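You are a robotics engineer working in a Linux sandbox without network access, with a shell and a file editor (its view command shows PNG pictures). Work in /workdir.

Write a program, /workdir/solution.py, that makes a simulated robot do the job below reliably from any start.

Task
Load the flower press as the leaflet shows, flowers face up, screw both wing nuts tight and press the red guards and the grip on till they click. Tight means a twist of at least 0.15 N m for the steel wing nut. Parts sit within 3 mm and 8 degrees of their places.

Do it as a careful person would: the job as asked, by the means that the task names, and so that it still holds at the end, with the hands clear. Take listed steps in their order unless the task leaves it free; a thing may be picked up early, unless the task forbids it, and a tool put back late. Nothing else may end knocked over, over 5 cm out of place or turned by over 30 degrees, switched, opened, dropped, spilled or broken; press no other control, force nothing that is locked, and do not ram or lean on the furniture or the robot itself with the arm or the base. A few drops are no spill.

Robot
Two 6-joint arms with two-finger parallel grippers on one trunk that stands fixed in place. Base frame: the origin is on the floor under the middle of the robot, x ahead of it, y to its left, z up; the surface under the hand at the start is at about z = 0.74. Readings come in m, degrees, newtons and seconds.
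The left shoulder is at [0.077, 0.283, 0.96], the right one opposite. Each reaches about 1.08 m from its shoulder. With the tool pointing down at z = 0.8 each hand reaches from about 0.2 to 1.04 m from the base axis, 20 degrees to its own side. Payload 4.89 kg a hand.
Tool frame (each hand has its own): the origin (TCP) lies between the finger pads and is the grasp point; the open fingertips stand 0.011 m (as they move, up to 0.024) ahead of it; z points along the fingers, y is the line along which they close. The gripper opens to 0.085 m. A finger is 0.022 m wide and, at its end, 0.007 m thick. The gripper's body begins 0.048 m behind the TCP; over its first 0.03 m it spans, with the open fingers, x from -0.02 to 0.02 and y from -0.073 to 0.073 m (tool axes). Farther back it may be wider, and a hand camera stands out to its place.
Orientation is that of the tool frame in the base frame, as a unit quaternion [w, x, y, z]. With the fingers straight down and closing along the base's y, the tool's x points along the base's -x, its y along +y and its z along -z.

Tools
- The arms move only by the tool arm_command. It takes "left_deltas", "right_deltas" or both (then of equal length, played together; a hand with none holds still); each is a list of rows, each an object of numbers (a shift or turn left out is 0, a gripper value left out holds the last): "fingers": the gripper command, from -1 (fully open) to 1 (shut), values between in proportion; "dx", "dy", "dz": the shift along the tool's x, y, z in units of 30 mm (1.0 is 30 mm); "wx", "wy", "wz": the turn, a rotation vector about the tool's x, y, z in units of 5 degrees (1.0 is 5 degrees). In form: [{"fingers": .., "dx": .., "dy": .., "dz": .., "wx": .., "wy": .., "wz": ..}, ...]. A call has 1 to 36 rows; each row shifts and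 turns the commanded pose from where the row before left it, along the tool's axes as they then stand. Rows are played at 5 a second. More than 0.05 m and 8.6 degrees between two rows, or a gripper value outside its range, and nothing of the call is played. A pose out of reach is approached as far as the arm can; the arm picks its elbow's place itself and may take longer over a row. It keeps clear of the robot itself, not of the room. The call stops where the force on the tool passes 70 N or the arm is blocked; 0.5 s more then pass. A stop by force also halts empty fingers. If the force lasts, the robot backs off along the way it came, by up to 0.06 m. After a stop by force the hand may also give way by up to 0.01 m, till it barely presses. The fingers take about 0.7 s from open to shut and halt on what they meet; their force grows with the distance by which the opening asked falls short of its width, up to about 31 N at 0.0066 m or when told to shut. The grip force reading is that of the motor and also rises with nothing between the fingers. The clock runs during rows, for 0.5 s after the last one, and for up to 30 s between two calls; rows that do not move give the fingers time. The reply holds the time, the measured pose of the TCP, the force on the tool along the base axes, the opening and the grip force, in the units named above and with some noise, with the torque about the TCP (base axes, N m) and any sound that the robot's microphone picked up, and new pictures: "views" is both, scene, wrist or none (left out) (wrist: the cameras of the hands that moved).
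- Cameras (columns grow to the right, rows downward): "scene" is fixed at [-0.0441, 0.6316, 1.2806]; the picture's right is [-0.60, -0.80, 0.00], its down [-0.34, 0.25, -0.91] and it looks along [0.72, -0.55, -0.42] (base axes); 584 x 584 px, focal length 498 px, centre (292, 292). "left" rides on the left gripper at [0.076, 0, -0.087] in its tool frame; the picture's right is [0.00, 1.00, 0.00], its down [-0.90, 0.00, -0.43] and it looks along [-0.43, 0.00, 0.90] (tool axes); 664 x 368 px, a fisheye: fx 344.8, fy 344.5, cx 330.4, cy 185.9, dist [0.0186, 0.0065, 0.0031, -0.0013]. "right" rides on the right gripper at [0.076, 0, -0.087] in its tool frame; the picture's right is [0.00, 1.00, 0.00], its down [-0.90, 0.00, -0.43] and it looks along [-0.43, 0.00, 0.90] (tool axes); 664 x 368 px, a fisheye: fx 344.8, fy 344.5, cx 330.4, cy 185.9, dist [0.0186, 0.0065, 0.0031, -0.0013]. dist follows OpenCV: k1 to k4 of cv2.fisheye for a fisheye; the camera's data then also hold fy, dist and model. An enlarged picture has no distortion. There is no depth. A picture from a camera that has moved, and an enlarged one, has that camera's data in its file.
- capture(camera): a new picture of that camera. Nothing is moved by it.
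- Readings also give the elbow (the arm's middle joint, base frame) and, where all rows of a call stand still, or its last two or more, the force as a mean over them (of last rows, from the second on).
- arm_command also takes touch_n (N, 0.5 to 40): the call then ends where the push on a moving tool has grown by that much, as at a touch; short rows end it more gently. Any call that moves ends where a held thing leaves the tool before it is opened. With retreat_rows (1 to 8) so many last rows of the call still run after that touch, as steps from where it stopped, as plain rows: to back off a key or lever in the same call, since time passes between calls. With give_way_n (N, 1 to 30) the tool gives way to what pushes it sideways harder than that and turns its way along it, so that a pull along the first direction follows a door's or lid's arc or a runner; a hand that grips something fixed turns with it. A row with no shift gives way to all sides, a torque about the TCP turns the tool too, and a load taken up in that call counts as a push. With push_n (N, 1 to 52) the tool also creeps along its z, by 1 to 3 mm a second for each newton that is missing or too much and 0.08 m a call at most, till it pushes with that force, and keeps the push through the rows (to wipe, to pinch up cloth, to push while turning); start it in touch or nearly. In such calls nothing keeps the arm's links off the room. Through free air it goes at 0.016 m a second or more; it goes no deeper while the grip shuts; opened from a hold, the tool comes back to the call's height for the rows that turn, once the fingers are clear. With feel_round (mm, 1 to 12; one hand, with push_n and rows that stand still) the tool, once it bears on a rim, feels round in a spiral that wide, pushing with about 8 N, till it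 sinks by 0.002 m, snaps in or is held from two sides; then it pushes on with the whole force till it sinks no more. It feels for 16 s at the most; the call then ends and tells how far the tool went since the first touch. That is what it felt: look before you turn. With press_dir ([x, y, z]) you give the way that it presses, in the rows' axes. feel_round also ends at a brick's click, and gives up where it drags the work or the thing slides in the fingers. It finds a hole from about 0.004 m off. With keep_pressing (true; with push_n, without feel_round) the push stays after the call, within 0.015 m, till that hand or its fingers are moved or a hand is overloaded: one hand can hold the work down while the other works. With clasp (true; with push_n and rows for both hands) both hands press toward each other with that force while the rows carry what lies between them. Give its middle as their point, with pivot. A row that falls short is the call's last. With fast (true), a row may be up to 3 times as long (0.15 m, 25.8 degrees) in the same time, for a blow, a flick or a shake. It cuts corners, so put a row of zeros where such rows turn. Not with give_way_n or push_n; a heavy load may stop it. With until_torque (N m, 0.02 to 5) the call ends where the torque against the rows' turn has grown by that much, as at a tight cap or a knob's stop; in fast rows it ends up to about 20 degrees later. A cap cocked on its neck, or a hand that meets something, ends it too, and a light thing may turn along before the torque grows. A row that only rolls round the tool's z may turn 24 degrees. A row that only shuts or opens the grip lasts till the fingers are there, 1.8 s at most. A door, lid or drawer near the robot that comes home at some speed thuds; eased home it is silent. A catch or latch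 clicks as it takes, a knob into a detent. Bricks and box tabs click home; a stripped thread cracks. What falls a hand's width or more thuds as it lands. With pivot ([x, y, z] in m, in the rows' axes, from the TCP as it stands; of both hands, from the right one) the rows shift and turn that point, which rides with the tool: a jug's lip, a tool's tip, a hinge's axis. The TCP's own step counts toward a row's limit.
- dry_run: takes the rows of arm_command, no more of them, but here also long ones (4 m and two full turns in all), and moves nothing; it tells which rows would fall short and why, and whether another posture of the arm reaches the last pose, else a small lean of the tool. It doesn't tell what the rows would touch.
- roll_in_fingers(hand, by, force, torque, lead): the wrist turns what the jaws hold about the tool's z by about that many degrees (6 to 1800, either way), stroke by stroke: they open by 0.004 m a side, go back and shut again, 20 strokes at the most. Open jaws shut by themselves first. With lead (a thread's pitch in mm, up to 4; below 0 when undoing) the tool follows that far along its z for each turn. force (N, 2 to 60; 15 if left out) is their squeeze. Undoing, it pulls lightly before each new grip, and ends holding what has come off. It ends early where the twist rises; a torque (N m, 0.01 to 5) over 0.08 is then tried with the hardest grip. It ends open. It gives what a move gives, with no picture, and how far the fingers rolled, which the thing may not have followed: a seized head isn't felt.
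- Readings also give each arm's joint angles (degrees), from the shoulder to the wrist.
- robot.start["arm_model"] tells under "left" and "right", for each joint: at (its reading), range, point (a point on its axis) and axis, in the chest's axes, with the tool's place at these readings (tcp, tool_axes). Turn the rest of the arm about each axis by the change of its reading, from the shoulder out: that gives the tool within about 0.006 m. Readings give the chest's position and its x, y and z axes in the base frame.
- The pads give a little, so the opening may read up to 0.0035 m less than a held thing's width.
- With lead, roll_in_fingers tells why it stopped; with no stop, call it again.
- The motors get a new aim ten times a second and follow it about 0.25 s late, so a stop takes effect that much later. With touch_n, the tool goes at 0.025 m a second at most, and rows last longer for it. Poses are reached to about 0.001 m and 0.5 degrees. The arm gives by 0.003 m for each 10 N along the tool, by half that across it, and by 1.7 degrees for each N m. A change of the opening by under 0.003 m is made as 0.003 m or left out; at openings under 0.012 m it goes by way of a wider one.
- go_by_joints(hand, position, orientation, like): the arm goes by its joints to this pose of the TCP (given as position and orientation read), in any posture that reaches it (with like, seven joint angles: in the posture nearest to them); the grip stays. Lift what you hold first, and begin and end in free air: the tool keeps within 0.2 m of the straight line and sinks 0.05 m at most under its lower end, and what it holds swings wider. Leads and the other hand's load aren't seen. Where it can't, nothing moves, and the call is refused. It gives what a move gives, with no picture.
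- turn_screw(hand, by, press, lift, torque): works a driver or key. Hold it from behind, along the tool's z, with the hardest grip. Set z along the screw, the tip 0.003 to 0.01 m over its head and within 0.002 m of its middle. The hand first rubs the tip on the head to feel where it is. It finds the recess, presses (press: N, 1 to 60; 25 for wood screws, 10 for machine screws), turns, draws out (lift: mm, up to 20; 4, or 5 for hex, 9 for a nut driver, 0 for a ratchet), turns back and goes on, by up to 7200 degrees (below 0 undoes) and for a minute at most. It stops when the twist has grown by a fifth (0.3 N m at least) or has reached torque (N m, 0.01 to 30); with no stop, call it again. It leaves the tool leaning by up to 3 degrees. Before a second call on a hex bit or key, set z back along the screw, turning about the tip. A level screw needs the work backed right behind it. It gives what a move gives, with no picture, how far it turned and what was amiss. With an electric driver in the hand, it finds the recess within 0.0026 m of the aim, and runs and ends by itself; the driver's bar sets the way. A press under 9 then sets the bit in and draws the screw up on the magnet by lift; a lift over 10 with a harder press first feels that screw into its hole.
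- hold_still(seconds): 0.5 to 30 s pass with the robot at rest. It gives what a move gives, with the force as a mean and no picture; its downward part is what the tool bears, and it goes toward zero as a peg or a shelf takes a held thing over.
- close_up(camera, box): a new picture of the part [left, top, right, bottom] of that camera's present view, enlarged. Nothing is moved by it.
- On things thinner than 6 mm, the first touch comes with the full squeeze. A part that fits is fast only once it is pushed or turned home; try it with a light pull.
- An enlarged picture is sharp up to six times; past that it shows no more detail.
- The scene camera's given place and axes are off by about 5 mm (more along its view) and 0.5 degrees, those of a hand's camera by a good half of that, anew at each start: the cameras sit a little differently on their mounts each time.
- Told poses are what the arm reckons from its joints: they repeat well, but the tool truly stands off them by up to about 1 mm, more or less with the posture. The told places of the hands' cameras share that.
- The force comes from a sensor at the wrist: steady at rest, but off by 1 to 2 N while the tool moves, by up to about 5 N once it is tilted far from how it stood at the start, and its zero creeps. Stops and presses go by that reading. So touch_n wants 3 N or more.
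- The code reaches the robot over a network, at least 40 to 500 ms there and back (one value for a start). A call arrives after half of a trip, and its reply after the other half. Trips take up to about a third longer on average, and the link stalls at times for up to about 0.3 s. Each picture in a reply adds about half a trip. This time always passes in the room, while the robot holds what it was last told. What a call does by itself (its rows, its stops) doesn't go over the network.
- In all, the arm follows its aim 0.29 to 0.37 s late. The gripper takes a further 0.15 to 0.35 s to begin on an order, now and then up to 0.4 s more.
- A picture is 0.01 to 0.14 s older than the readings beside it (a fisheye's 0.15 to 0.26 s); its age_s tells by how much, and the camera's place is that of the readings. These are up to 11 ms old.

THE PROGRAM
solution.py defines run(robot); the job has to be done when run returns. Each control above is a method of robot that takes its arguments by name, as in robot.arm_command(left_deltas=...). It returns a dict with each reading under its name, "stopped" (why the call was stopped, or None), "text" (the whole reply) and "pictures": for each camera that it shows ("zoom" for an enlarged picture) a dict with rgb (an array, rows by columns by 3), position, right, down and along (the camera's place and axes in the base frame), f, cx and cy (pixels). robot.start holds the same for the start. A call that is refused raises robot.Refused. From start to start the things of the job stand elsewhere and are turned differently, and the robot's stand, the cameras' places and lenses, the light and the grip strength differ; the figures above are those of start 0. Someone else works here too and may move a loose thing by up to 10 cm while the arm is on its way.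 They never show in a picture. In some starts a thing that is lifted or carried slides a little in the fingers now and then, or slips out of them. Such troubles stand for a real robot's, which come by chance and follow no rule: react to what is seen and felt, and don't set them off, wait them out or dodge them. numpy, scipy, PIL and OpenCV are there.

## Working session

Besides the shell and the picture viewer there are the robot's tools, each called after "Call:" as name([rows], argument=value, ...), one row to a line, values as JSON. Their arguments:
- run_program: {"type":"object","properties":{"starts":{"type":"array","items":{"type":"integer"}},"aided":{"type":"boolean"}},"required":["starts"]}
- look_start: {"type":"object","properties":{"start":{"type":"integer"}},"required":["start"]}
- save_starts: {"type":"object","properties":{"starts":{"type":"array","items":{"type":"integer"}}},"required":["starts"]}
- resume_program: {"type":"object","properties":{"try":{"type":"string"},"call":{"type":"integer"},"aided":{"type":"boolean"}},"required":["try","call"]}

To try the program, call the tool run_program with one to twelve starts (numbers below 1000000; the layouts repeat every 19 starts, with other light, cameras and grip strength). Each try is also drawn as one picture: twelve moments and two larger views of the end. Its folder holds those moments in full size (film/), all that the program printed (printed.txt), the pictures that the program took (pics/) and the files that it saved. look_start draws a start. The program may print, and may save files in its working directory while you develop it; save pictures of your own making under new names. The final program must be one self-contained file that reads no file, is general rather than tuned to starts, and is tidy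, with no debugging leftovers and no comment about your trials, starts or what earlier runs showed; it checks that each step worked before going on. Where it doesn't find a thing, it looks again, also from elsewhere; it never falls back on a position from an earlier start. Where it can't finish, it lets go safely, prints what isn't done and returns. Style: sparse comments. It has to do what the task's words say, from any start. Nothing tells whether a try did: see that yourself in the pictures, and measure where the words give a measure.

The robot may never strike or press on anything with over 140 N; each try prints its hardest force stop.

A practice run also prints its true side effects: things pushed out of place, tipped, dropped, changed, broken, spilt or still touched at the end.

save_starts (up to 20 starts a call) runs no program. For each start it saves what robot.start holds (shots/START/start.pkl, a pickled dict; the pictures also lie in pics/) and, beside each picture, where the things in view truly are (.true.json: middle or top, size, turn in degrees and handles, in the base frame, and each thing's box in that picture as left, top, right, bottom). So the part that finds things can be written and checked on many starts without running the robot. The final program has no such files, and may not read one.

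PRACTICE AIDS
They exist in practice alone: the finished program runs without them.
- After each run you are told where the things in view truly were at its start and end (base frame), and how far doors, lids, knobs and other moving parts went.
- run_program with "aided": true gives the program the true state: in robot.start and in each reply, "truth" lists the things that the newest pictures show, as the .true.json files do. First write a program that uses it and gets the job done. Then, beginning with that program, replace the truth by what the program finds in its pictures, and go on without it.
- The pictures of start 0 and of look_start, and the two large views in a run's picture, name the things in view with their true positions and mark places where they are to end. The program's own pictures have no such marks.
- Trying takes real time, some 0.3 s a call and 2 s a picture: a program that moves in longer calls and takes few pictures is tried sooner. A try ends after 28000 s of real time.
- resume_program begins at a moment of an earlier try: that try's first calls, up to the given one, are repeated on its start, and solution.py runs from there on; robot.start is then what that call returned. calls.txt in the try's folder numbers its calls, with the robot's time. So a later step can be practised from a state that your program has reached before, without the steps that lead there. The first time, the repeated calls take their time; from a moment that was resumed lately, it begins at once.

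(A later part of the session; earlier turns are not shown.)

View /workdir/pics/v.png

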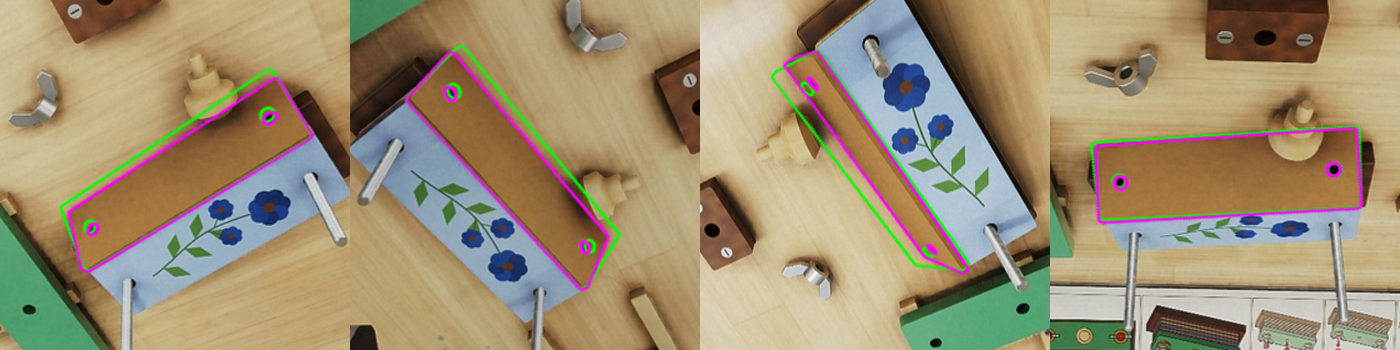

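```bash
cd /workdir; ls; cat mk.sh; wc -l src/*.py dev/*.py
```

```text
__pycache__
data
dev
mk.sh
mont.py
pics
runs
shots
solution.py
src
src_039
src_043
start0
tt.py
#!/bin/bash
cd /workdir; if [ "$1" = final ]; then cat src/[a-h]_*.py > solution.py; else cat src/[a-h]_*.py dev/dbg.py "$@" > solution.py; fi; python3 -m py_compile solution.py; python3 -m pyflakes solution.py 2>/dev/null
    82 src/a_geo.py
    36 src/b_cam.py
   122 src/c_shapes.py
   152 src/d_fit.py
   351 src/e_find.py
   180 src/f_arm.py
   186 src/g_plan.py
   653 src/h_job.py
    74 dev/arm1.py
    29 dev/c1.py
    31 dev/c2.py
    29 dev/c3.py
    33 dev/common.py
    79 dev/dbg.py
    19 dev/e1.py
     9 dev/e10.py
    26 dev/e11.py
    17 dev/e12.py
    12 dev/e13.py
    14 dev/e14.py
    10 dev/e15.py
    14 dev/e16.py
    24 dev/e17.py
    17 dev/e18.py
    24 dev/e19.py
    27 dev/e2.py
    24 dev/e20.py
    15 dev/e3.py
    38 dev/e4.py
    34 dev/e5.py
    33 dev/e6.py
    11 dev/e7.py
    36 dev/e8.py
    29 dev/e9.py
    11 dev/g.py
    18 dev/inject.py
    58 dev/lib0.py
    17 dev/m1.py
    18 dev/m2.py
    41 dev/m3.py
     9 dev/sub.py
     4 dev/t1.py
    23 dev/t10.py
    15 dev/t11.py
    13 dev/t12.py
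    23 dev/t13.py
    57 dev/t14.py
    16 dev/t15.py
    16 dev/t16.py
    13 dev/t17.py
    41 dev/t18.py
    14 dev/t19.py
    12 dev/t2.py
     9 dev/t20.py
    11 dev/t21.py
     9 dev/t3.py
    27 dev/t4.py
    21 dev/t5.py
    10 dev/t6.py
    12 dev/t7.py
    30 dev/t8.py
    13 dev/t9.py
     6 dev/truth.py
    11 dev/v.py
    47 dev/x.py
    23 dev/x1.py
    12 dev/x2.py
    11 dev/x3.py
    14 dev/xlib.py
  3155 total
```

```bash
cd /workdir; cat src/a_geo.py src/b_cam.py src/c_shapes.py src/d_fit.py
```

```text
"""Loads the flower press, tightens its wing nuts and presses on the guards and the grip."""
import copy
import itertools
from collections import Counter, namedtuple
from functools import cache, cached_property

import cv2
import numpy as np
from scipy import ndimage
from scipy.spatial import ConvexHull
from scipy.spatial.distance import cdist
from scipy.spatial.transform import Rotation

MM = 0.001
X, Y, Z = np.eye(3)
TABLE = 0.74


def unit(v):
    v = np.asarray(v, float)
    return v / (np.linalg.norm(v, axis=-1, keepdims=True) + 1e-12)


def turn(axis, degrees):
    return Rotation.from_rotvec(unit(axis) * np.radians(degrees)).as_matrix()


def swing(a, b):
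    """The shortest turn that takes direction a to direction b."""
    return turn(np.cross(a, b), angle(a, b))


def angle(a, b):
    return np.degrees(np.arccos(np.clip(unit(a) @ unit(b), -1, 1)))


def wrap(degrees, period=360):
    return (degrees + period / 2) % period - period / 2


def heading(v):
    return np.degrees(np.arctan2(v[1], v[0]))


def without(v, axis):
    """The direction of v without its part along this axis."""
    return unit(v - axis * (v @ axis))


def apart(a, b):
    return float(np.linalg.norm(np.asarray(a)[:2] - np.asarray(b)[:2]))


class Pose:
    def __init__(self, p=(0, 0, 0), R=None):
        self.p = np.array(p, float)
        self.R = np.eye(3) if R is None else np.array(R, float)

    def __mul__(self, other):
        return Pose(self(other.p), self.R @ other.R)

    def __call__(self, points):
        return np.asarray(points, float) @ self.R.T + self.p

    def inverse(self):
        return Pose(-self.R.T @ self.p, self.R.T)

    def shifted(self, by):
        return Pose(self.p + by, self.R)

    def nudged(self, step):
        """Moved by three millimetre and three degree values along and about its own axes."""
        return self * Pose(np.asarray(step[:3]) * MM, Rotation.from_rotvec(np.radians(step[3:])).as_matrix())


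def axes(y, z):
    return np.stack([np.cross(y, z), y, z], 1)


def downward(yaw=0.0, tilt=0.0):
    """Tool axes with the fingers down; a positive tilt swings them toward the camera's side."""
    return turn(Z, yaw) @ np.diag([-1.0, 1.0, -1.0]) @ turn(Y, tilt)


# ---------------------------------------------------------------- cameras

CAMERA_MOUNT = Pose([0.076, 0, -0.087], np.array([[0, 1, 0], [-0.9025, 0, -0.4308], [-0.4308, 0, 0.9025]]).T)


class View:
    def __init__(self, picture, error, tool=None, opening=None):
        axes = np.array([picture[k] for k in ('right', 'down', 'along')], float).T
        self.told = Pose(picture['position'], Rotation.from_matrix(axes).as_matrix())
        self.tool, self.opening, self.error = tool, opening, error
        self.correct()
        self.rgb = picture['rgb']
        self.f = picture['f']
        self.centre = np.array([picture['cx'], picture['cy']])
        self.dist = picture.get('dist')

    def correct(self):
        self.pose = self.told.nudged(self.error)

    def project(self, points):
        q = (points - self.pose.p) @ self.pose.R
        if self.dist is None:
            return self.centre + self.f * q[..., :2] / np.maximum(q[..., 2:], 1e-6)
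        t = np.arctan2(np.linalg.norm(q[..., :2], axis=-1, keepdims=True), q[..., 2:])
        bend = 1 + sum(k * t ** (2 * i + 2) for i, k in enumerate(self.dist))
        return self.centre + self.f * t * bend * unit(q[..., :2])

    def rays(self, pixels):
        q = (np.asarray(pixels, float) - self.centre) / self.f
        return np.concatenate([q, np.ones_like(q[..., :1])], -1) @ self.pose.R.T

    def on_level(self, pixels, z):
        rays, eye = self.rays(pixels), self.pose.p
        return eye + rays * (z - eye[2]) / rays[..., 2:]


# ---------------------------------------------------------------- the parts (sizes in mm, z = 0 at each part's foot)

def ring(radius, z, x=0.0, n=28):
    t = np.linspace(0, 2 * np.pi, n, endpoint=False)
    return np.stack([x + radius * np.cos(t), radius * np.sin(t), np.full(n, float(z))], 1) * MM


def lathe(*profile, x=0.0):
    return np.vstack([ring(radius, z, x) for radius, z in profile])


def box(xs, ys, zs):
    return np.array(list(itertools.product(xs, ys, zs)), float) * MM


def slab(length, width, height, corner):
    rounded = lathe((corner, 0), (corner, height))[::2]
    return np.vstack([rounded + offset for offset in box((corner - length / 2, length / 2 - corner),
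                                                         (corner - width / 2, width / 2 - corner), (0,))])


def wing(side):
    outline = ((6.8, 2.4), (11.8, 4.3), (18.6, 12), (17.8, 17.7), (13.3, 17.7), (6.6, 9))
    return np.array([(side * x, y, z) for x, z in outline for y in (-1.8, 1.8)]) * MM


def skin(piece):
    """Points on a convex piece's surface, about 5 mm apart."""
    spans = [np.linspace(low, high, int((high - low) / MM / 5) + 2) for low, high in zip(piece.min(0), piece.max(0))]
    points, faces = box(*spans) / MM, ConvexHull(piece).equations
    outside = (points @ faces[:, :3].T + faces[:, 3]).max(1)
    return np.vstack([points[(outside < 0.3 * MM) & (outside > -2.5 * MM)], piece[::max(1, len(piece) // 25)]])


class Shape:
    """Convex pieces whose joint outline is seen, rims on its faces, screens that hide them, and further shapes."""

    def __init__(self, pieces, rims=(), screens=(), extras=()):
        self.pieces, self.rims, self.screens, self.extras = list(pieces), list(rims), list(screens), list(extras)
        self.points = np.vstack(self.pieces)
        self.size = np.ptp(self.points, axis=0)
        self.middle = (self.points.min(0) + self.points.max(0)) / 2

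    @cached_property
    def cloud(self):
        return np.vstack([skin(piece) for piece in self.pieces + self.screens])

    def behind(self, screens):
        return Shape(self.pieces, self.rims, self.screens + list(screens), self.extras)


STUD_X, STUD_TOP, BASE_TOP, SHEET, STACK_TOP = 61, 100, 16, 3.96, 63.6
BOARDS = ('sheet', 'top', 'base')


def stud(foot, x=0.0):
    return Shape([lathe((2.85, foot), (2.85, STUD_TOP - 1.2), (1.8, STUD_TOP), x=x)], [ring(1.8, STUD_TOP, x)])


def press_shape(parts=()):
    """The press with these parts, whose poses are given in its frame."""
    level = BASE_TOP + sum(SHEET if part.kind == 'sheet' else 12 for part in parts if part.kind in BOARDS)
    fittings = [piece for part in parts if part.kind not in BOARDS for piece in part.pieces()]
    studs = [stud(level, x) for x in (-STUD_X, STUD_X)]
    screens = [s.points for s in studs] + fittings
    extras = [s.behind(fittings) for s in studs]
    extras += [Shape(part.pieces(), map(part.pose, part.shape.rims), screens) for part in parts if part.kind == 'top']
    board = np.vstack([slab(170, 56, BASE_TOP - 1.5, 2), slab(167.5, 53.5, BASE_TOP, 2)])
    stack = [slab(157, 48.5, level, 2) if level > 60 else slab(151, 46.5, level, 2)] * bool(parts)
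    return Shape([board], screens=stack + screens, extras=extras)


SHAPES = {
    'base': press_shape(),
    'sheet': Shape([slab(150, 45, 4, 2)], [ring(3.75, 4, x) for x in (-STUD_X, STUD_X)]),
    'top': Shape([slab(156, 48, 12, 3)], [ring(3.75, 12, x) for x in (-STUD_X, 0, STUD_X)]),
    'washer': Shape([lathe((11.6, 0), (12, 0.4), (12, 4.6), (11.6, 5))], [ring(4.4, 0), ring(4.4, 5)]),
    'nut': Shape([lathe((7.2, 0), (7.2, 9)), wing(-1), wing(1)], [ring(3.1, 0), ring(3.1, 9)]),
    'guard': Shape([lathe((7, 0), (7, 13), (4, 16))], [ring(4, 16), ring(3, 0)]),
    'grip': Shape([lathe((3, 0), (3.9, 1), (3.9, 10)), lathe((8, 10), (8, 18.2)),
                   lathe((8, 18.2), (14, 22.2), (14, 30), (9.3, 35))], [ring(9.3, 35)]),
}
SHAPES['head'] = Shape(SHAPES['grip'].pieces[1:], SHAPES['grip'].rims)


class Thing:
    def __init__(self, kind, pose, name=None, quality=0.0):
        self.kind, self.pose, self.name, self.quality = kind, pose, name or kind, quality
        self.shape, self.step = SHAPES[kind], None

    @property
    def middle(self):
        return self.pose(self.shape.middle)

    def at(self, pose):
        other = copy.copy(self)
        other.pose = pose
        return other

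    def pieces(self):
        return [self.pose(piece) for piece in self.shape.pieces + self.shape.screens]

    def cloud(self):
        return self.pose(self.shape.cloud)


def finger_reach(opening):
    """How far the fingertips stand ahead of the TCP."""
    return 0.011 + 0.0572 * (np.sqrt(1 - ((opening / 2 - 0.0052) / 0.0572) ** 2) - 0.758)


def gripper_boxes(opening):
    """The hand as boxes (x range, y range, z range in mm of the tool frame): body, wrist, camera, then the fingers."""
    half, tip = opening / 2 / MM, finger_reach(opening) / MM
    boxes = [((-20, 20), (-45, 45), (-78, -48)), ((-40, 40), (-45, 45), (-300, -78)), ((40, 98), (-18, 18), (-112, -70))]
    for s in (-1, 1):
        boxes += [((-11, 11), sorted((s * half, s * (half + 7.5))), (tip - 38, tip)),
                  ((-9, 9), sorted((s * half, s * (half + 14))), (tip - 38, tip - 7)),
                  ((-14, 14), sorted((s * half, s * (half + 31))), (-75, tip - 36))]
    return np.array(boxes, float)


# ---------------------------------------------------------------- fitting a shape to the edges in pictures

def covered(view, pieces, margin=0):
    """A mask of the pixels that these convex pieces (base frame) cover."""
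    mask = np.zeros(view.rgb.shape[:2], np.uint8)
    camera = view.pose
    for piece in pieces:
        piece = piece[(piece - camera.p) @ camera.R[:, 2] > 0.005]
        if len(piece) > 2:
            pixels = np.clip(view.project(piece), -9000, 9000)
            cv2.fillConvexPoly(mask, cv2.convexHull(np.round(pixels * 8).astype(np.int32)), 1, shift=3)
    if margin:
        mask = ndimage.maximum_filter(mask, 2 * int(margin) + 1)
    return mask > 0


def lookup(image, pixels, outside=0):
    x, y = np.moveaxis(np.round(pixels).astype(int), -1, 0)
    inside = (x >= 0) & (y >= 0) & (x < image.shape[1]) & (y < image.shape[0])
    return np.where(inside, image[np.where(inside, y, 0), np.where(inside, x, 0)], outside)


def prepare(view):
    """Adds to a view its smoothed picture and the mask of what the hand hides."""
    fingers = [view.tool(box(*b)) for b in gripper_boxes(view.opening)[3:]]
    view.hidden = covered(view, fingers, max(3, view.f * 0.008))
    view.smooth = cv2.GaussianBlur(np.sqrt(view.rgb.astype(np.float32) + 8) * 16, (0, 0), 0.9)
    view.channels = None
    return view


def masked(view, thing):
    other = copy.copy(view)
    other.hidden = view.hidden | covered(view, thing.pieces(), max(3, view.f * 0.008))
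    return other


def hull(piece, pose, view):
    pixels = view.project(pose(piece)).astype(np.float32)
    order = cv2.convexHull(pixels, returnPoints=False)[:, 0]
    return piece[order], pixels[order]


def within(polygon, pixels, margin):
    sides = np.roll(polygon, -1, 0) - polygon
    inward = unit(sides[:, ::-1] * [-1, 1])
    return (np.einsum('psk,sk->ps', pixels[:, None] - polygon, inward) > -margin).all(1)


def outline(shape, pose, view, samples=260):
    """Points (part frame) on the visible outline and rims, with their normals in the picture."""
    solids = [hull(piece, pose, view) for piece in shape.pieces]
    screens = [hull(piece, pose, view)[1] for piece in shape.screens]
    eye = pose.inverse()(view.pose.p)
    loops = solids + [(rim, view.project(pose(rim))) for rim in shape.rims
                      if unit(eye - rim[0])[2] * np.sign(rim[0, 2] - shape.middle[2] + 1e-6) > 0.15]
    lengths = [np.linalg.norm(np.roll(pixels, -1, 0) - pixels, axis=1) for _, pixels in loops]
    spacing = sum(map(np.sum, lengths)) / samples
    found = [outline(extra, pose, view, samples // 3) for extra in shape.extras]
    for i, ((corners, pixels), length) in enumerate(zip(loops, lengths)):
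        ends, solid = np.cumsum(length), i < len(solids)
        along = np.arange(0, ends[-1], max(1.5, spacing if solid else spacing / 3))
        k = np.searchsorted(ends, along, side='right')
        after = (k + 1) % len(corners)
        share = 1 - (ends[k] - along) / (length[k] + 1e-9)
        points = corners[k] + share[:, None] * (corners[after] - corners[k])
        seen = view.project(pose(points))
        keep = ~lookup(view.hidden, seen, True)
        for other in screens + [polygon for j, (_, polygon) in enumerate(solids) if solid and j != i]:
            keep &= ~within(other, seen, 1.5)
        found.append((points[keep], unit((pixels[after] - pixels[k])[:, ::-1] * [1, -1])[keep]))
    return tuple(map(np.vstack, zip(*found)))


def find_edges(view, pixels, normals, reach):
    """For each point: where along its normal, within reach pixels, the best edge lies, and its strength."""
    stride = max(0.5, reach / 12)
    offsets = np.arange(-reach - 3 * stride, reach + 3.1 * stride, stride)
    profile = 0
    for side in (-1.5, 0, 1.5):
        at = pixels[:, None] + normals[:, None] * offsets[:, None] + (normals[:, ::-1] * [side, -side])[:, None]
        profile = profile + cv2.remap(view.smooth, at.astype(np.float32), None, cv2.INTER_LINEAR,
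                                      borderMode=cv2.BORDER_REPLICATE) / 3
    slope = ndimage.gaussian_filter1d(profile, 0.8, axis=1, order=1) / stride
    grey = slope.mean(2, keepdims=True)
    slope = np.sqrt(grey[..., 0] ** 2 + 3 * np.sum((slope - grey) ** 2, 2))
    peaks = (slope[:, 1:-1] >= slope[:, :-2]) & (slope[:, 1:-1] > slope[:, 2:])
    merit = np.sqrt(slope[:, 1:-1]) * peaks * np.exp(-0.5 * (offsets[1:-1] / reach) ** 2)
    k, rows = merit.argmax(1) + 1, np.arange(len(pixels))
    a, b, c = slope[rows, k - 1], slope[rows, k], slope[rows, k + 1]
    shift = np.clip(0.5 * (a - c) / np.minimum(a - 2 * b + c, -1e-6), -0.5, 0.5)
    return offsets[k] + shift * stride, b * peaks[rows, k - 1]


def edge_marks(shape, pose, view, reach):
    """Outline points, their normals, the edges found within reach (m), and pixels per metre."""
    points, normals = outline(shape, pose, view)
    if len(points) < 8:
        return None
    pixels = view.project(pose(points))
    scale = view.f / max(0.02, np.mean((pose(points) - view.pose.p) @ view.pose.R[:, 2]))
    offset, strength = find_edges(view, pixels, normals, max(2.0, reach * scale))
    return points, normals, pixels + normals * offset[:, None], np.minimum(1, strength / 2), scale


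def misfit(marks, pose, view):
    points, normals, edges, weight, scale = marks
    return np.sum((view.project(pose(points)) - edges) * normals, 1) / scale


def improve(errors, strength, step):
    """One robust Gauss-Newton step; the unknowns are in units of how far they may be off."""
    slopes = np.stack([errors(step + 0.01 * e) for e in np.eye(len(step))], 1)
    now = errors(step)
    slopes, change = (slopes - now[:, None]) / 0.01, np.zeros(len(step))
    for _ in range(6):
        weighted = slopes.T * (0.1 * strength / (1 + (now + slopes @ change) ** 2) ** 2)
        change = -np.linalg.solve(weighted @ slopes + np.eye(len(step)), weighted @ now + step)
    return step + change


def pivot_of(shape, pose, frame):
    pivot = Pose(pose(shape.middle), pose.R if frame is None else frame)
    return pivot, pivot.inverse() * pose


def fit(shape, pose, views, freedom, reaches=(4, 2.5, 1.5, 1, 0.6), frame=None):
    """The pose that best lays the shape on the edges, and the share of its outline that lies on one.

    freedom: how far the first pose may be off, in mm along and degrees about the part's or the frame's axes.
    """
    (pivot, inner), step = pivot_of(shape, pose, frame), np.zeros(6)
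    place = lambda step: pivot.nudged(step * freedom) * inner
    for reach in np.array(reaches) * MM:
        found = [(m, v) for v in views for m in [edge_marks(shape, place(step), v, reach)] if m]
        if not found:
            return pose, 0.0
        errors = lambda s: np.concatenate([misfit(m, p, v) for p in [place(s)] for m, v in found]) / (0.35 * reach)
        step = improve(errors, np.concatenate([m[3] for m, _ in found]), step)
    return place(step), agreement(shape, place(step), views)


def agreement(shape, pose, views):
    hits = []
    for view in views:
        marks = edge_marks(shape, pose, view, 2.5 * MM)
        if marks:
            near = np.abs(misfit(marks, pose, view)) < max(0.5 * MM, 1 / marks[4])
            hits.append(near * marks[3])
    return float(np.concatenate(hits).mean()) if hits else 0.0
```

```bash
cd /workdir; cat src/e_find.py
```

```text
# ---------------------------------------------------------------- finding things

BINS = 12


def gradients(image):
    """Edge strength (0 to 1, soft shadows left out) and the direction across the edge."""
    gx, gy = (cv2.Sobel(image, cv2.CV_32F, dx, 1 - dx, scale=1 / 8) for dx in (1, 0))
    product = lambda a, b: cv2.transform(a * b, np.full((1, 3), 3.0)) - 8 / 9 * (a @ np.ones(3, 'f')) * (b @ np.ones(3, 'f'))
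    along, across = product(gx, gx) - product(gy, gy), 2 * product(gx, gy)
    strength = np.hypot(along, across) ** 0.5
    strength = np.maximum(strength - 0.7 * cv2.GaussianBlur(strength, (0, 0), 2.5), 0)
    return strength ** 2 / (strength ** 2 + 4), np.arctan2(across, along) / 2


def facing(direction, radians):
    """Near 1 where the direction is within some 15 degrees of this one."""
    square = np.cos(direction - np.float32(radians)) ** 2
    fourth = square * square
    return fourth * fourth * fourth


def edge_channels(view):
    """Maps of about 1 mm a pixel that tell how near an edge of each direction is, and their scale."""
    if view.channels is None:
        scale = min(1, (view.pose.p[2] - TABLE) / MM / view.f)
        strength, direction = gradients(cv2.resize(view.smooth, None, fx=scale, fy=scale, interpolation=cv2.INTER_AREA))
        maps = [cv2.dilate(strength * facing(direction, k * np.pi / BINS), np.ones((3, 3))) for k in range(BINS)]
        view.channels = np.uint8(255 * cv2.GaussianBlur(np.stack(maps, -1), (0, 0), 1.0) + 0.5), scale
    return view.channels


def sees(view, points):
    return ~lookup(view.hidden, view.project(points), True)


def showing(views, points, most=4):
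    shares = [(sees(view, points).mean() / (1 + np.linalg.norm(view.pose.p - points.mean(0))), view) for view in views]
    return [view for share, view in sorted(shares, key=lambda s: -s[0])[:most] if share > 0.3]


def from_above(view, image, grid):
    return cv2.remap(image, view.project(grid).astype(np.float32), None, cv2.INTER_LINEAR)


def level_grid(centre, reach, z, step):
    steps = np.arange(-reach, reach + step / 2, step)
    return np.stack(np.broadcast_arrays(centre[0] + steps[None], centre[1] + steps[:, None], z), -1)


def in_work_area(points):
    return (points[..., 0] > 0.4) & (points[..., 0] < 1.1) & (np.abs(points[..., 1]) < 0.68)


def peaks(score, size, floor, most):
    rows, columns = np.nonzero((score == cv2.dilate(score, np.ones((size, size)))) & (score > floor))
    return sorted(zip(rows, columns), key=lambda at: -score[at])[:most]


def oblongs(view, size, z):
    """Scores and poses of the outlines of about this length and width that the view shows on this level."""
    step, middle = 1.5 * MM, view.on_level(np.array(view.hidden.shape[::-1]) / 2, z)
    grid = level_grid(middle, min(0.27, 0.8 * np.linalg.norm(middle - view.pose.p)), z, step)
    seen = cv2.erode(sees(view, grid).astype(np.float32), np.ones((5, 5)))
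    strength, direction = gradients(from_above(view, cv2.GaussianBlur(view.smooth, (0, 0), view.f / 800), grid))
    n = len(grid)
    best, best_yaw = np.zeros((n, n), np.float32), np.zeros((n, n))
    for yaw in range(0, 180, 3):
        rotation = cv2.getRotationMatrix2D(((n - 1) / 2, (n - 1) / 2), yaw, 1)
        score = 1
        for axis, order, slack, power in ((0, 1, 3, 1 / 3), (1, -1, 7, 1 / 6)):
            response = strength * facing(direction, np.radians(yaw + 90 - 90 * axis)) * seen + 0.12 * (1 - seen)
            response = cv2.dilate(cv2.warpAffine(response, rotation, (n, n)), np.ones((3, 1)[::order]))
            response = cv2.blur(response, (int(0.85 * size[axis] / step) | 1, 1)[::order])
            response = 0.8 * cv2.dilate(response, np.ones((slack, 1)[::order])) + 0.2 * response + 1e-3
            half = round(size[1 - axis] / 2 / step)
            score = score * cv2.pow(np.roll(response, half, axis) * np.roll(response, -half, axis), power)
        score = cv2.warpAffine(score, rotation, (n, n), flags=cv2.INTER_LINEAR | cv2.WARP_INVERSE_MAP)
        best_yaw[score > best] = yaw
        best = np.maximum(best, score)
    return [(best[at], Pose(grid[at], turn(Z, best_yaw[at]))) for at in peaks(best * seen * in_work_area(grid), 17, 0.4, 10)]


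def lumps(views, grid, known):
    """Places of the grid where edges of all directions gather, outside the known things."""
    total, count = np.zeros(grid.shape[:2], np.float32), 0.3
    for view in views:
        channels, scale = edge_channels(view)
        blocked = view.hidden | covered(view, [piece for thing in known for piece in thing.pieces()], 4 / scale)
        clear = cv2.resize(np.float32(~blocked), channels.shape[1::-1])[..., None]
        pooled = cv2.GaussianBlur(channels * clear / 255, (0, 0), 7)
        roundness = cv2.resize(np.exp(np.log(pooled + 1e-3).mean(2)), view.hidden.shape[::-1])
        seen = sees(view, grid)
        total, count = total + from_above(view, roundness, grid) * seen, count + seen
    score = cv2.GaussianBlur(np.float32(total / count), (0, 0), 1.5) * in_work_area(grid)
    return [grid[at] for at in peaks(score, 11, 0.09, 200)]


def search(shape, pose, views, spread, rounds, frame=None, count=400):
    """The pose within the spread (mm and degrees along and about the part's axes) whose outline meets most edges."""
    random, spread, score = np.random.default_rng(0), np.array(spread, float), 0.0
    for _ in range(rounds):
        pivot, inner = pivot_of(shape, pose, frame)
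        steps = random.uniform(-1, 1, (count, 6)) * spread * (np.arange(count) > 0)[:, None]
        turns = pivot.R @ Rotation.from_rotvec(np.radians(steps[:, 3:])).as_matrix()
        places = pivot(steps[:, :3] * MM)
        total, weight = np.zeros(count), 15.0
        for view in views:
            points, normals = outline(shape, pose, view, 50)
            channels, scale = edge_channels(view)
            pixels = view.project(inner(points) @ turns.transpose(0, 2, 1) + places[:, None]) * scale + scale / 2
            x, y = np.moveaxis(np.clip(pixels, 0, np.array(channels.shape[1::-1]) - 1).astype(int), -1, 0)
            bins = np.round(np.arctan2(normals[:, 1], normals[:, 0]) / np.pi * BINS).astype(int) % BINS
            total += channels[y, x, bins].sum(1) / 255
            weight += len(points)
        k = total.argmax()
        pose, score, spread = Pose(places[k], turns[k]) * inner, total[k] / weight, spread / 2
    return pose, score


def best_of(shape, guesses, views, finalists=3, frame=None):
    """The best pose near any of these (pose, spread) guesses, and its quality from 0 to 1. The first is always tried."""
    rough = [search(shape, pose, views, spread, 1, frame) + (np.array(spread),) for pose, spread in guesses]
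    results = []
    for pose, _, spread in rough[:1] + sorted(rough[1:], key=lambda r: -r[1])[:finalists - 1]:
        pose, score = search(shape, pose, views, spread * 0.6, 2, frame)
        pose, share = fit(shape, pose, views, np.minimum(spread, (2, 2, 2, 8, 8, 8)), (2, 1.2, 0.8, 0.6), frame)
        results.append((pose, (score + share) / 2))
    return max(results, key=lambda r: r[1])


def calibrate(things, views):
    """Finds how one hand's camera truly sits, together with the poses of these things."""
    first, step = [thing.pose for thing in things], np.zeros(6 + 6 * len(things))
    pairs = [(thing, view) for thing in things for view in views if sees(view, thing.pose(thing.shape.points)).mean() > 0.4]

    def apply(step):
        views[0].error[:] = step[:6] * (3, 3, 6, 0.5, 0.5, 0.5)
        for view in views:
            view.correct()
        for thing, pose, own in zip(things, first, step[6:].reshape(-1, 6)):
            thing.pose = pose.nudged(8 * own)

    found = [(edge_marks(t.shape, best_of(t.shape, [(t.pose, (18, 14, 8, 3, 2, 2))], [v])[0], v, 1.5 * MM), t, v) for t, v in pairs]
    for reach in np.array((20, 8, 4, 2.5, 1.5, 1, 0.6)) * MM:
        if reach < 3 * MM:
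            found = [(edge_marks(t.shape, t.pose, v, reach), t, v) for t, v in pairs]
        found = [entry for entry in found if entry[0]]
        errors = lambda s: apply(s) or np.concatenate([misfit(m, t.pose, v) for m, t, v in found]) / (0.35 * reach)
        step = improve(errors, np.concatenate([m[3] for m, _, _ in found]), step)
        apply(step)
    return np.percentile([agreement(thing.shape, thing.pose, [view]) for thing, view in pairs], 25)


def tint(rgb):
    """Log red over green, log blue over green, and log green."""
    logs = np.log(rgb.astype(np.float32) + 8)
    return np.stack([logs[..., 0] - logs[..., 1], logs[..., 2] - logs[..., 1], logs[..., 1]], -1)


def wood(view):
    tints = tint(view.rgb[::6, ::6][~view.hidden[::6, ::6]])
    likely = tints[(np.abs(tints[:, 0] - 0.15) < 0.13) & (np.abs(tints[:, 1] + 0.32) < 0.17) & (tints[:, 2] > 4.6)]
    return np.median(np.vstack([likely] + [(0.12, -0.28, 5.2)] * 200), 0)


FLOWERS = {'pink': (-0.21, -0.69, -0.55), 'yellow': (-0.14, -0.25, -1.39),
           'blue': (-1.35, -1.01, -0.48), 'purple': (-0.85, -1.2, -0.58)}


def flower_on(sheet, views):
    """The colour of the flower on a sheet's upper face and the end that it points to, or None."""
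    points = box(range(-46, 47), range(-16, 17), (4,))
    along, marks = [], []
    for view in views:
        seen = points[sees(view, sheet.pose(points))]
        if len(seen) > len(points) / 3:
            logs = np.log(from_above(view, view.rgb, sheet.pose(seen)[None])[0].astype(float) + 8)
            along.append(seen[:, 0])
            marks.append(logs - np.median(logs[logs.sum(1) >= np.median(logs.sum(1))], 0))
    if not marks:
        return None
    along, marks = np.concatenate(along), np.vstack(marks)
    leaves = (marks[:, 1] - np.maximum(marks[:, 0], marks[:, 2]) > 0.12) & (marks[:, 1] < -0.15)
    petals = (marks.min(1) < -0.4) & ~leaves & (np.ptp(marks, axis=1) > 0.25)
    if min(leaves.mean(), petals.mean()) < 0.015:
        return None
    colour = np.median(marks[petals], 0)
    return min(FLOWERS, key=lambda name: angle(colour, FLOWERS[name])), np.sign(along[petals].mean() - along[leaves].mean())


def identify(thing, views):
    """Whether the thing has the colours of its kind. A sheet gets its name, and its x toward the flower."""
    tints = []
    for view in views:
        inside = covered(view, [thing.pose(piece) for piece in thing.shape.pieces]) & ~view.hidden
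        inside = cv2.erode(inside.view(np.uint8), np.ones((3, 3))) > 0
        if inside.sum() > 20:
            tints.append(np.median(tint(view.rgb[inside][::3]), 0) - wood(view))
    if not tints:
        return False
    (red, blue, light), bluest, yellowest = np.median(tints, 0), np.max(tints, 0)[1], np.min(tints, 0)[1]
    green, darkest = red < -0.3 and blue < 0.22, light < -0.9 and blue > -0.18
    if thing.kind == 'sheet' and not green:
        plain = 'divider' if red > 0.02 and yellowest < -0.1 else 'blank' if blue > 0.15 or red < -0.04 else None
        name, end = flower_on(thing, views) or (plain, 1)
        if not name:
            return False
        thing.name, thing.pose = name, thing.pose * Pose(R=turn(Z, 180 * (end < 0)))
    return {'sheet': not (green or darkest), 'base': red > 0.15 and light < -0.55, 'top': green, 'guard': red > 0.55,
            'nut': red < 0.04 and bluest > 0.1, 'washer': -0.15 < red < 0.55 and yellowest < -0.6,
            'grip': abs(red) < 0.17 and -0.4 < blue < 0.05}[thing.kind]


def lying(yaw):
    return turn(Z, yaw) @ turn(X, 90)


YAWS = range(0, 360, 30)
RESTS = {
    'washer': [(np.eye(3), (8, 8, 6, 40, 40, 0))] + [(lying(yaw), (8, 6, 8, 15, 15, 0)) for yaw in YAWS[:6]],
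    'nut': [(lying(yaw) @ turn(X, 8), (8, 4, 8, 20, 15, 15)) for yaw in YAWS] + [(turn(Z, yaw), (8, 8, 4, 5, 5, 15)) for yaw in YAWS[:6]],
    'guard': [(R, (7, 7, 3, 2, 2, 0)) for R in (np.eye(3), turn(X, 180))] + [(lying(yaw), (7, 4, 7, 5, 15, 0)) for yaw in YAWS],
    'grip': [(lying(yaw), (10, 4, 13, 15, 15, 0)) for yaw in YAWS] + [(R, (10, 10, 6, 5, 5, 0)) for R in (np.eye(3), turn(X, 180))],
}
SURE = {'sheet': 0.6, 'top': 0.6, 'base': 0.5, 'washer': 0.5, 'nut': 0.52, 'guard': 0.45, 'grip': 0.47}


def examine(thing, views, thorough=False):
    """Takes the thing's pose anew from views of about its place. Tells whether it is there."""
    shape = thing.shape
    if thing.kind in BOARDS:
        guesses = [(thing.pose, (8, 8, 3, 1, 1, 4) if thing.kind == 'base' else (8, 5, 8, roll, roll / 2, 3)) for roll in (4, 24)]
        if thorough and thing.kind != 'base':
            level = Pose(thing.middle, turn(Z, heading(thing.pose.R[:, 0])))
            leans = [turn(X, s * roll) for s in (-1, 1) for roll in (38, 55, 72)] + [turn(Y, pitch) for pitch in (-22, 22)]
            guesses += [(level * Pose(R=R) * Pose(-shape.middle), (10, 9, 9, 11, 8, 3)) for R in leans]
    else:
        guesses = [(thing.pose, (3, 3, 3, 8, 8, 8 * (thing.kind == 'nut')))]
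        guesses += [(Pose(thing.middle, R) * Pose(-shape.middle), spread) for R, spread in RESTS[thing.kind]]
    thing.pose, thing.quality = best_of(shape, guesses, views, 4 + 3 * thorough + 2 * (thing.kind == 'grip'))
    thing.pose = thing.pose.shifted(Z * max(0, TABLE - thing.pose(shape.points)[:, 2].min()))
    if thing.kind == 'washer' and thing.pose.R[2, 2] < 0:
        thing.pose = thing.pose * Pose(2 * shape.middle, turn(X, 180))
    return thing.quality > SURE[thing.kind] and identify(thing, views)


def distinct(things):
    kept = []
    for thing in sorted(things, key=lambda thing: -thing.quality):
        if not any(np.linalg.norm(other.middle - thing.middle) < min(0.02, thing.shape.size[0]) for other in kept):
            kept.append(thing)
    return kept


def coincide(thing, other):
    """Whether the two would take up the same room."""
    if thing.kind in BOARDS and other.kind not in BOARDS:
        return False
    inside = np.abs(other.pose.inverse()(thing.middle) - other.shape.middle) < other.shape.size / 2 + 0.001
    return inside.all() or thing.kind == other.kind and thing.name == other.name and np.linalg.norm(thing.middle - other.middle) < 0.012


def find_boards(kinds, views, levels, thorough=False):
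    """The boards of these kinds that the views show with their upper faces about on these levels."""
    sizes = {kind: tuple(SHAPES['base' if kind == 'base' else 'sheet'].size) for kind in kinds}
    outlines = {size: [o for view, z, share in itertools.product(views, levels, (1, 0.7)[:1 + thorough])
                       for o in oblongs(view, (size[0], share * size[1]), z)] for size in set(sizes.values())}
    things = []
    for kind in kinds:
        drop = Z * (SHAPES[kind].size[2] if kind != 'top' else 0.005)
        for thing in distinct(Thing(kind, pose.shifted(-drop), quality=score) for score, pose in outlines[sizes[kind]]):
            seeing = showing(views, thing.pose(thing.shape.points))
            if (thorough or identify(thing, seeing[:1])) and examine(thing, seeing, thorough):
                things.append(thing)
    return distinct(things)


def find_press(press, parts, views):
    """The press's pose, by the outline of whatever lies on top of it."""
    board = ([press] + [part for part in parts if part.kind in BOARDS])[-1]
    z = TABLE + board.shape.size[2] + (0 if board is press else board.pose.p[2])
    found = [press.pose] + [pose for view in views for _, pose in oblongs(view, board.shape.size, z)]
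    yaw = heading(press.pose.R[:, 0])
    guesses = [(Pose([*pose.p[:2], TABLE], turn(Z, yaw + wrap(heading(pose.R[:, 0]) - yaw, 180))), (7, 5, 0.5, 0, 0, 4))
               for pose in found if apart(pose.p, press.pose.p) < 0.25]
    return best_of(press.shape, guesses, views, 6)[0]


def find_small(kinds, views, spots):
    things = []
    for spot, kind in itertools.product(spots, kinds):
        thing = Thing(kind, Pose(spot + Z * 0.005 * (kind == 'grip') - SHAPES[kind].middle))
        seeing = showing(views, spot + box((-15, 15), (-15, 15), (0,)), 3)
        if seeing and examine(thing, seeing):
            things.append(thing)
    return distinct(things)


class Ground:
    """A map of the table: where it is bare, how high rails and unknown things are, and what stands behind the work."""
    STEP, RAIL, LUMP = 3 * MM, 8 * MM, 19 * MM

    def __init__(self):
        self.grid = level_grid((0.75, 0), 0.7, TABLE + 0.004, self.STEP)
        self.height = np.zeros(self.grid.shape[:2])
        self.inside = np.zeros(self.height.shape, bool)
        self.table, self.walls = self.inside.copy(), np.zeros((0, 3))

    def cells(self, points):
        return (np.asarray(points)[..., :2] - self.grid[0, 0, :2]) / self.STEP

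    def fill(self, points):
        mask = np.zeros(self.height.shape, np.uint8)
        return cv2.fillConvexPoly(mask, cv2.convexHull(np.round(self.cells(points)).astype(np.int32)), 1) > 0

    def update(self, views, things, whole):
        edges, foreign, count = (np.zeros(self.height.shape) for _ in range(3))
        for view in views:
            blocked = view.hidden | covered(view, [piece for thing in things for piece in thing.pieces()], view.f / 60)
            seen = ~lookup(blocked, view.project(self.grid), True)
            edges += seen * from_above(view, cv2.dilate(gradients(view.smooth)[0], np.ones((5, 5))), self.grid)
            foreign += seen * (np.abs(tint(from_above(view, view.rgb, self.grid)) - wood(view))[..., :2].max(2) > 0.13)
            count += seen
        solid = lambda mask, size: ndimage.binary_opening(ndimage.binary_closing(mask, np.ones((3, 3))), np.ones((size, size)))
        rough, foreign = solid(edges > 0.4 * count, 4), foreign > 0.7 * count
        self.height = np.where(count > 0, np.where(rough & solid(foreign, 4), self.LUMP, self.RAIL * rough), self.height)
        for thing in things:
            cloud = thing.cloud()
            self.height[self.fill(cloud)] = self.RAIL * (thing.middle[2] - TABLE > thing.shape.middle[2] + 0.003
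                                                         and thing.kind in ('sheet', 'top', 'washer'))
        if whole:
            cloud, foreign = np.vstack([thing.cloud() for thing in things]), solid(foreign, 11)
            among = self.fill(cloud)
            self.inside |= self.fill(box(*np.stack([cloud.min(0), cloud.max(0)], 1)) / MM) & ~foreign | among
            tall = foreign & ~among & (self.grid[..., 0] > np.median([thing.middle[0] for thing in things]) + 0.1)
            self.table = among | (ndimage.distance_transform_edt(~among) * self.STEP < 0.22) & ~ndimage.maximum_filter(foreign, 7)
            rise = 3 * ndimage.distance_transform_edt(tall) * self.STEP
            self.walls = (self.grid + Z * rise[..., None])[::3, ::3][(tall & (rise < 0.25))[::3, ::3]]

    def points(self, height):
        return self.grid[(self.height == height) & self.inside] * [1, 1, 0] + Z * (TABLE + height)

    def bareness(self, things):
        """For each cell, how far the table is bare around it."""
        taken = (self.height > 0) | ~self.inside
        for thing in things:
            taken |= self.fill(thing.cloud())
        return ndimage.distance_transform_edt(~taken) * self.STEP
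```

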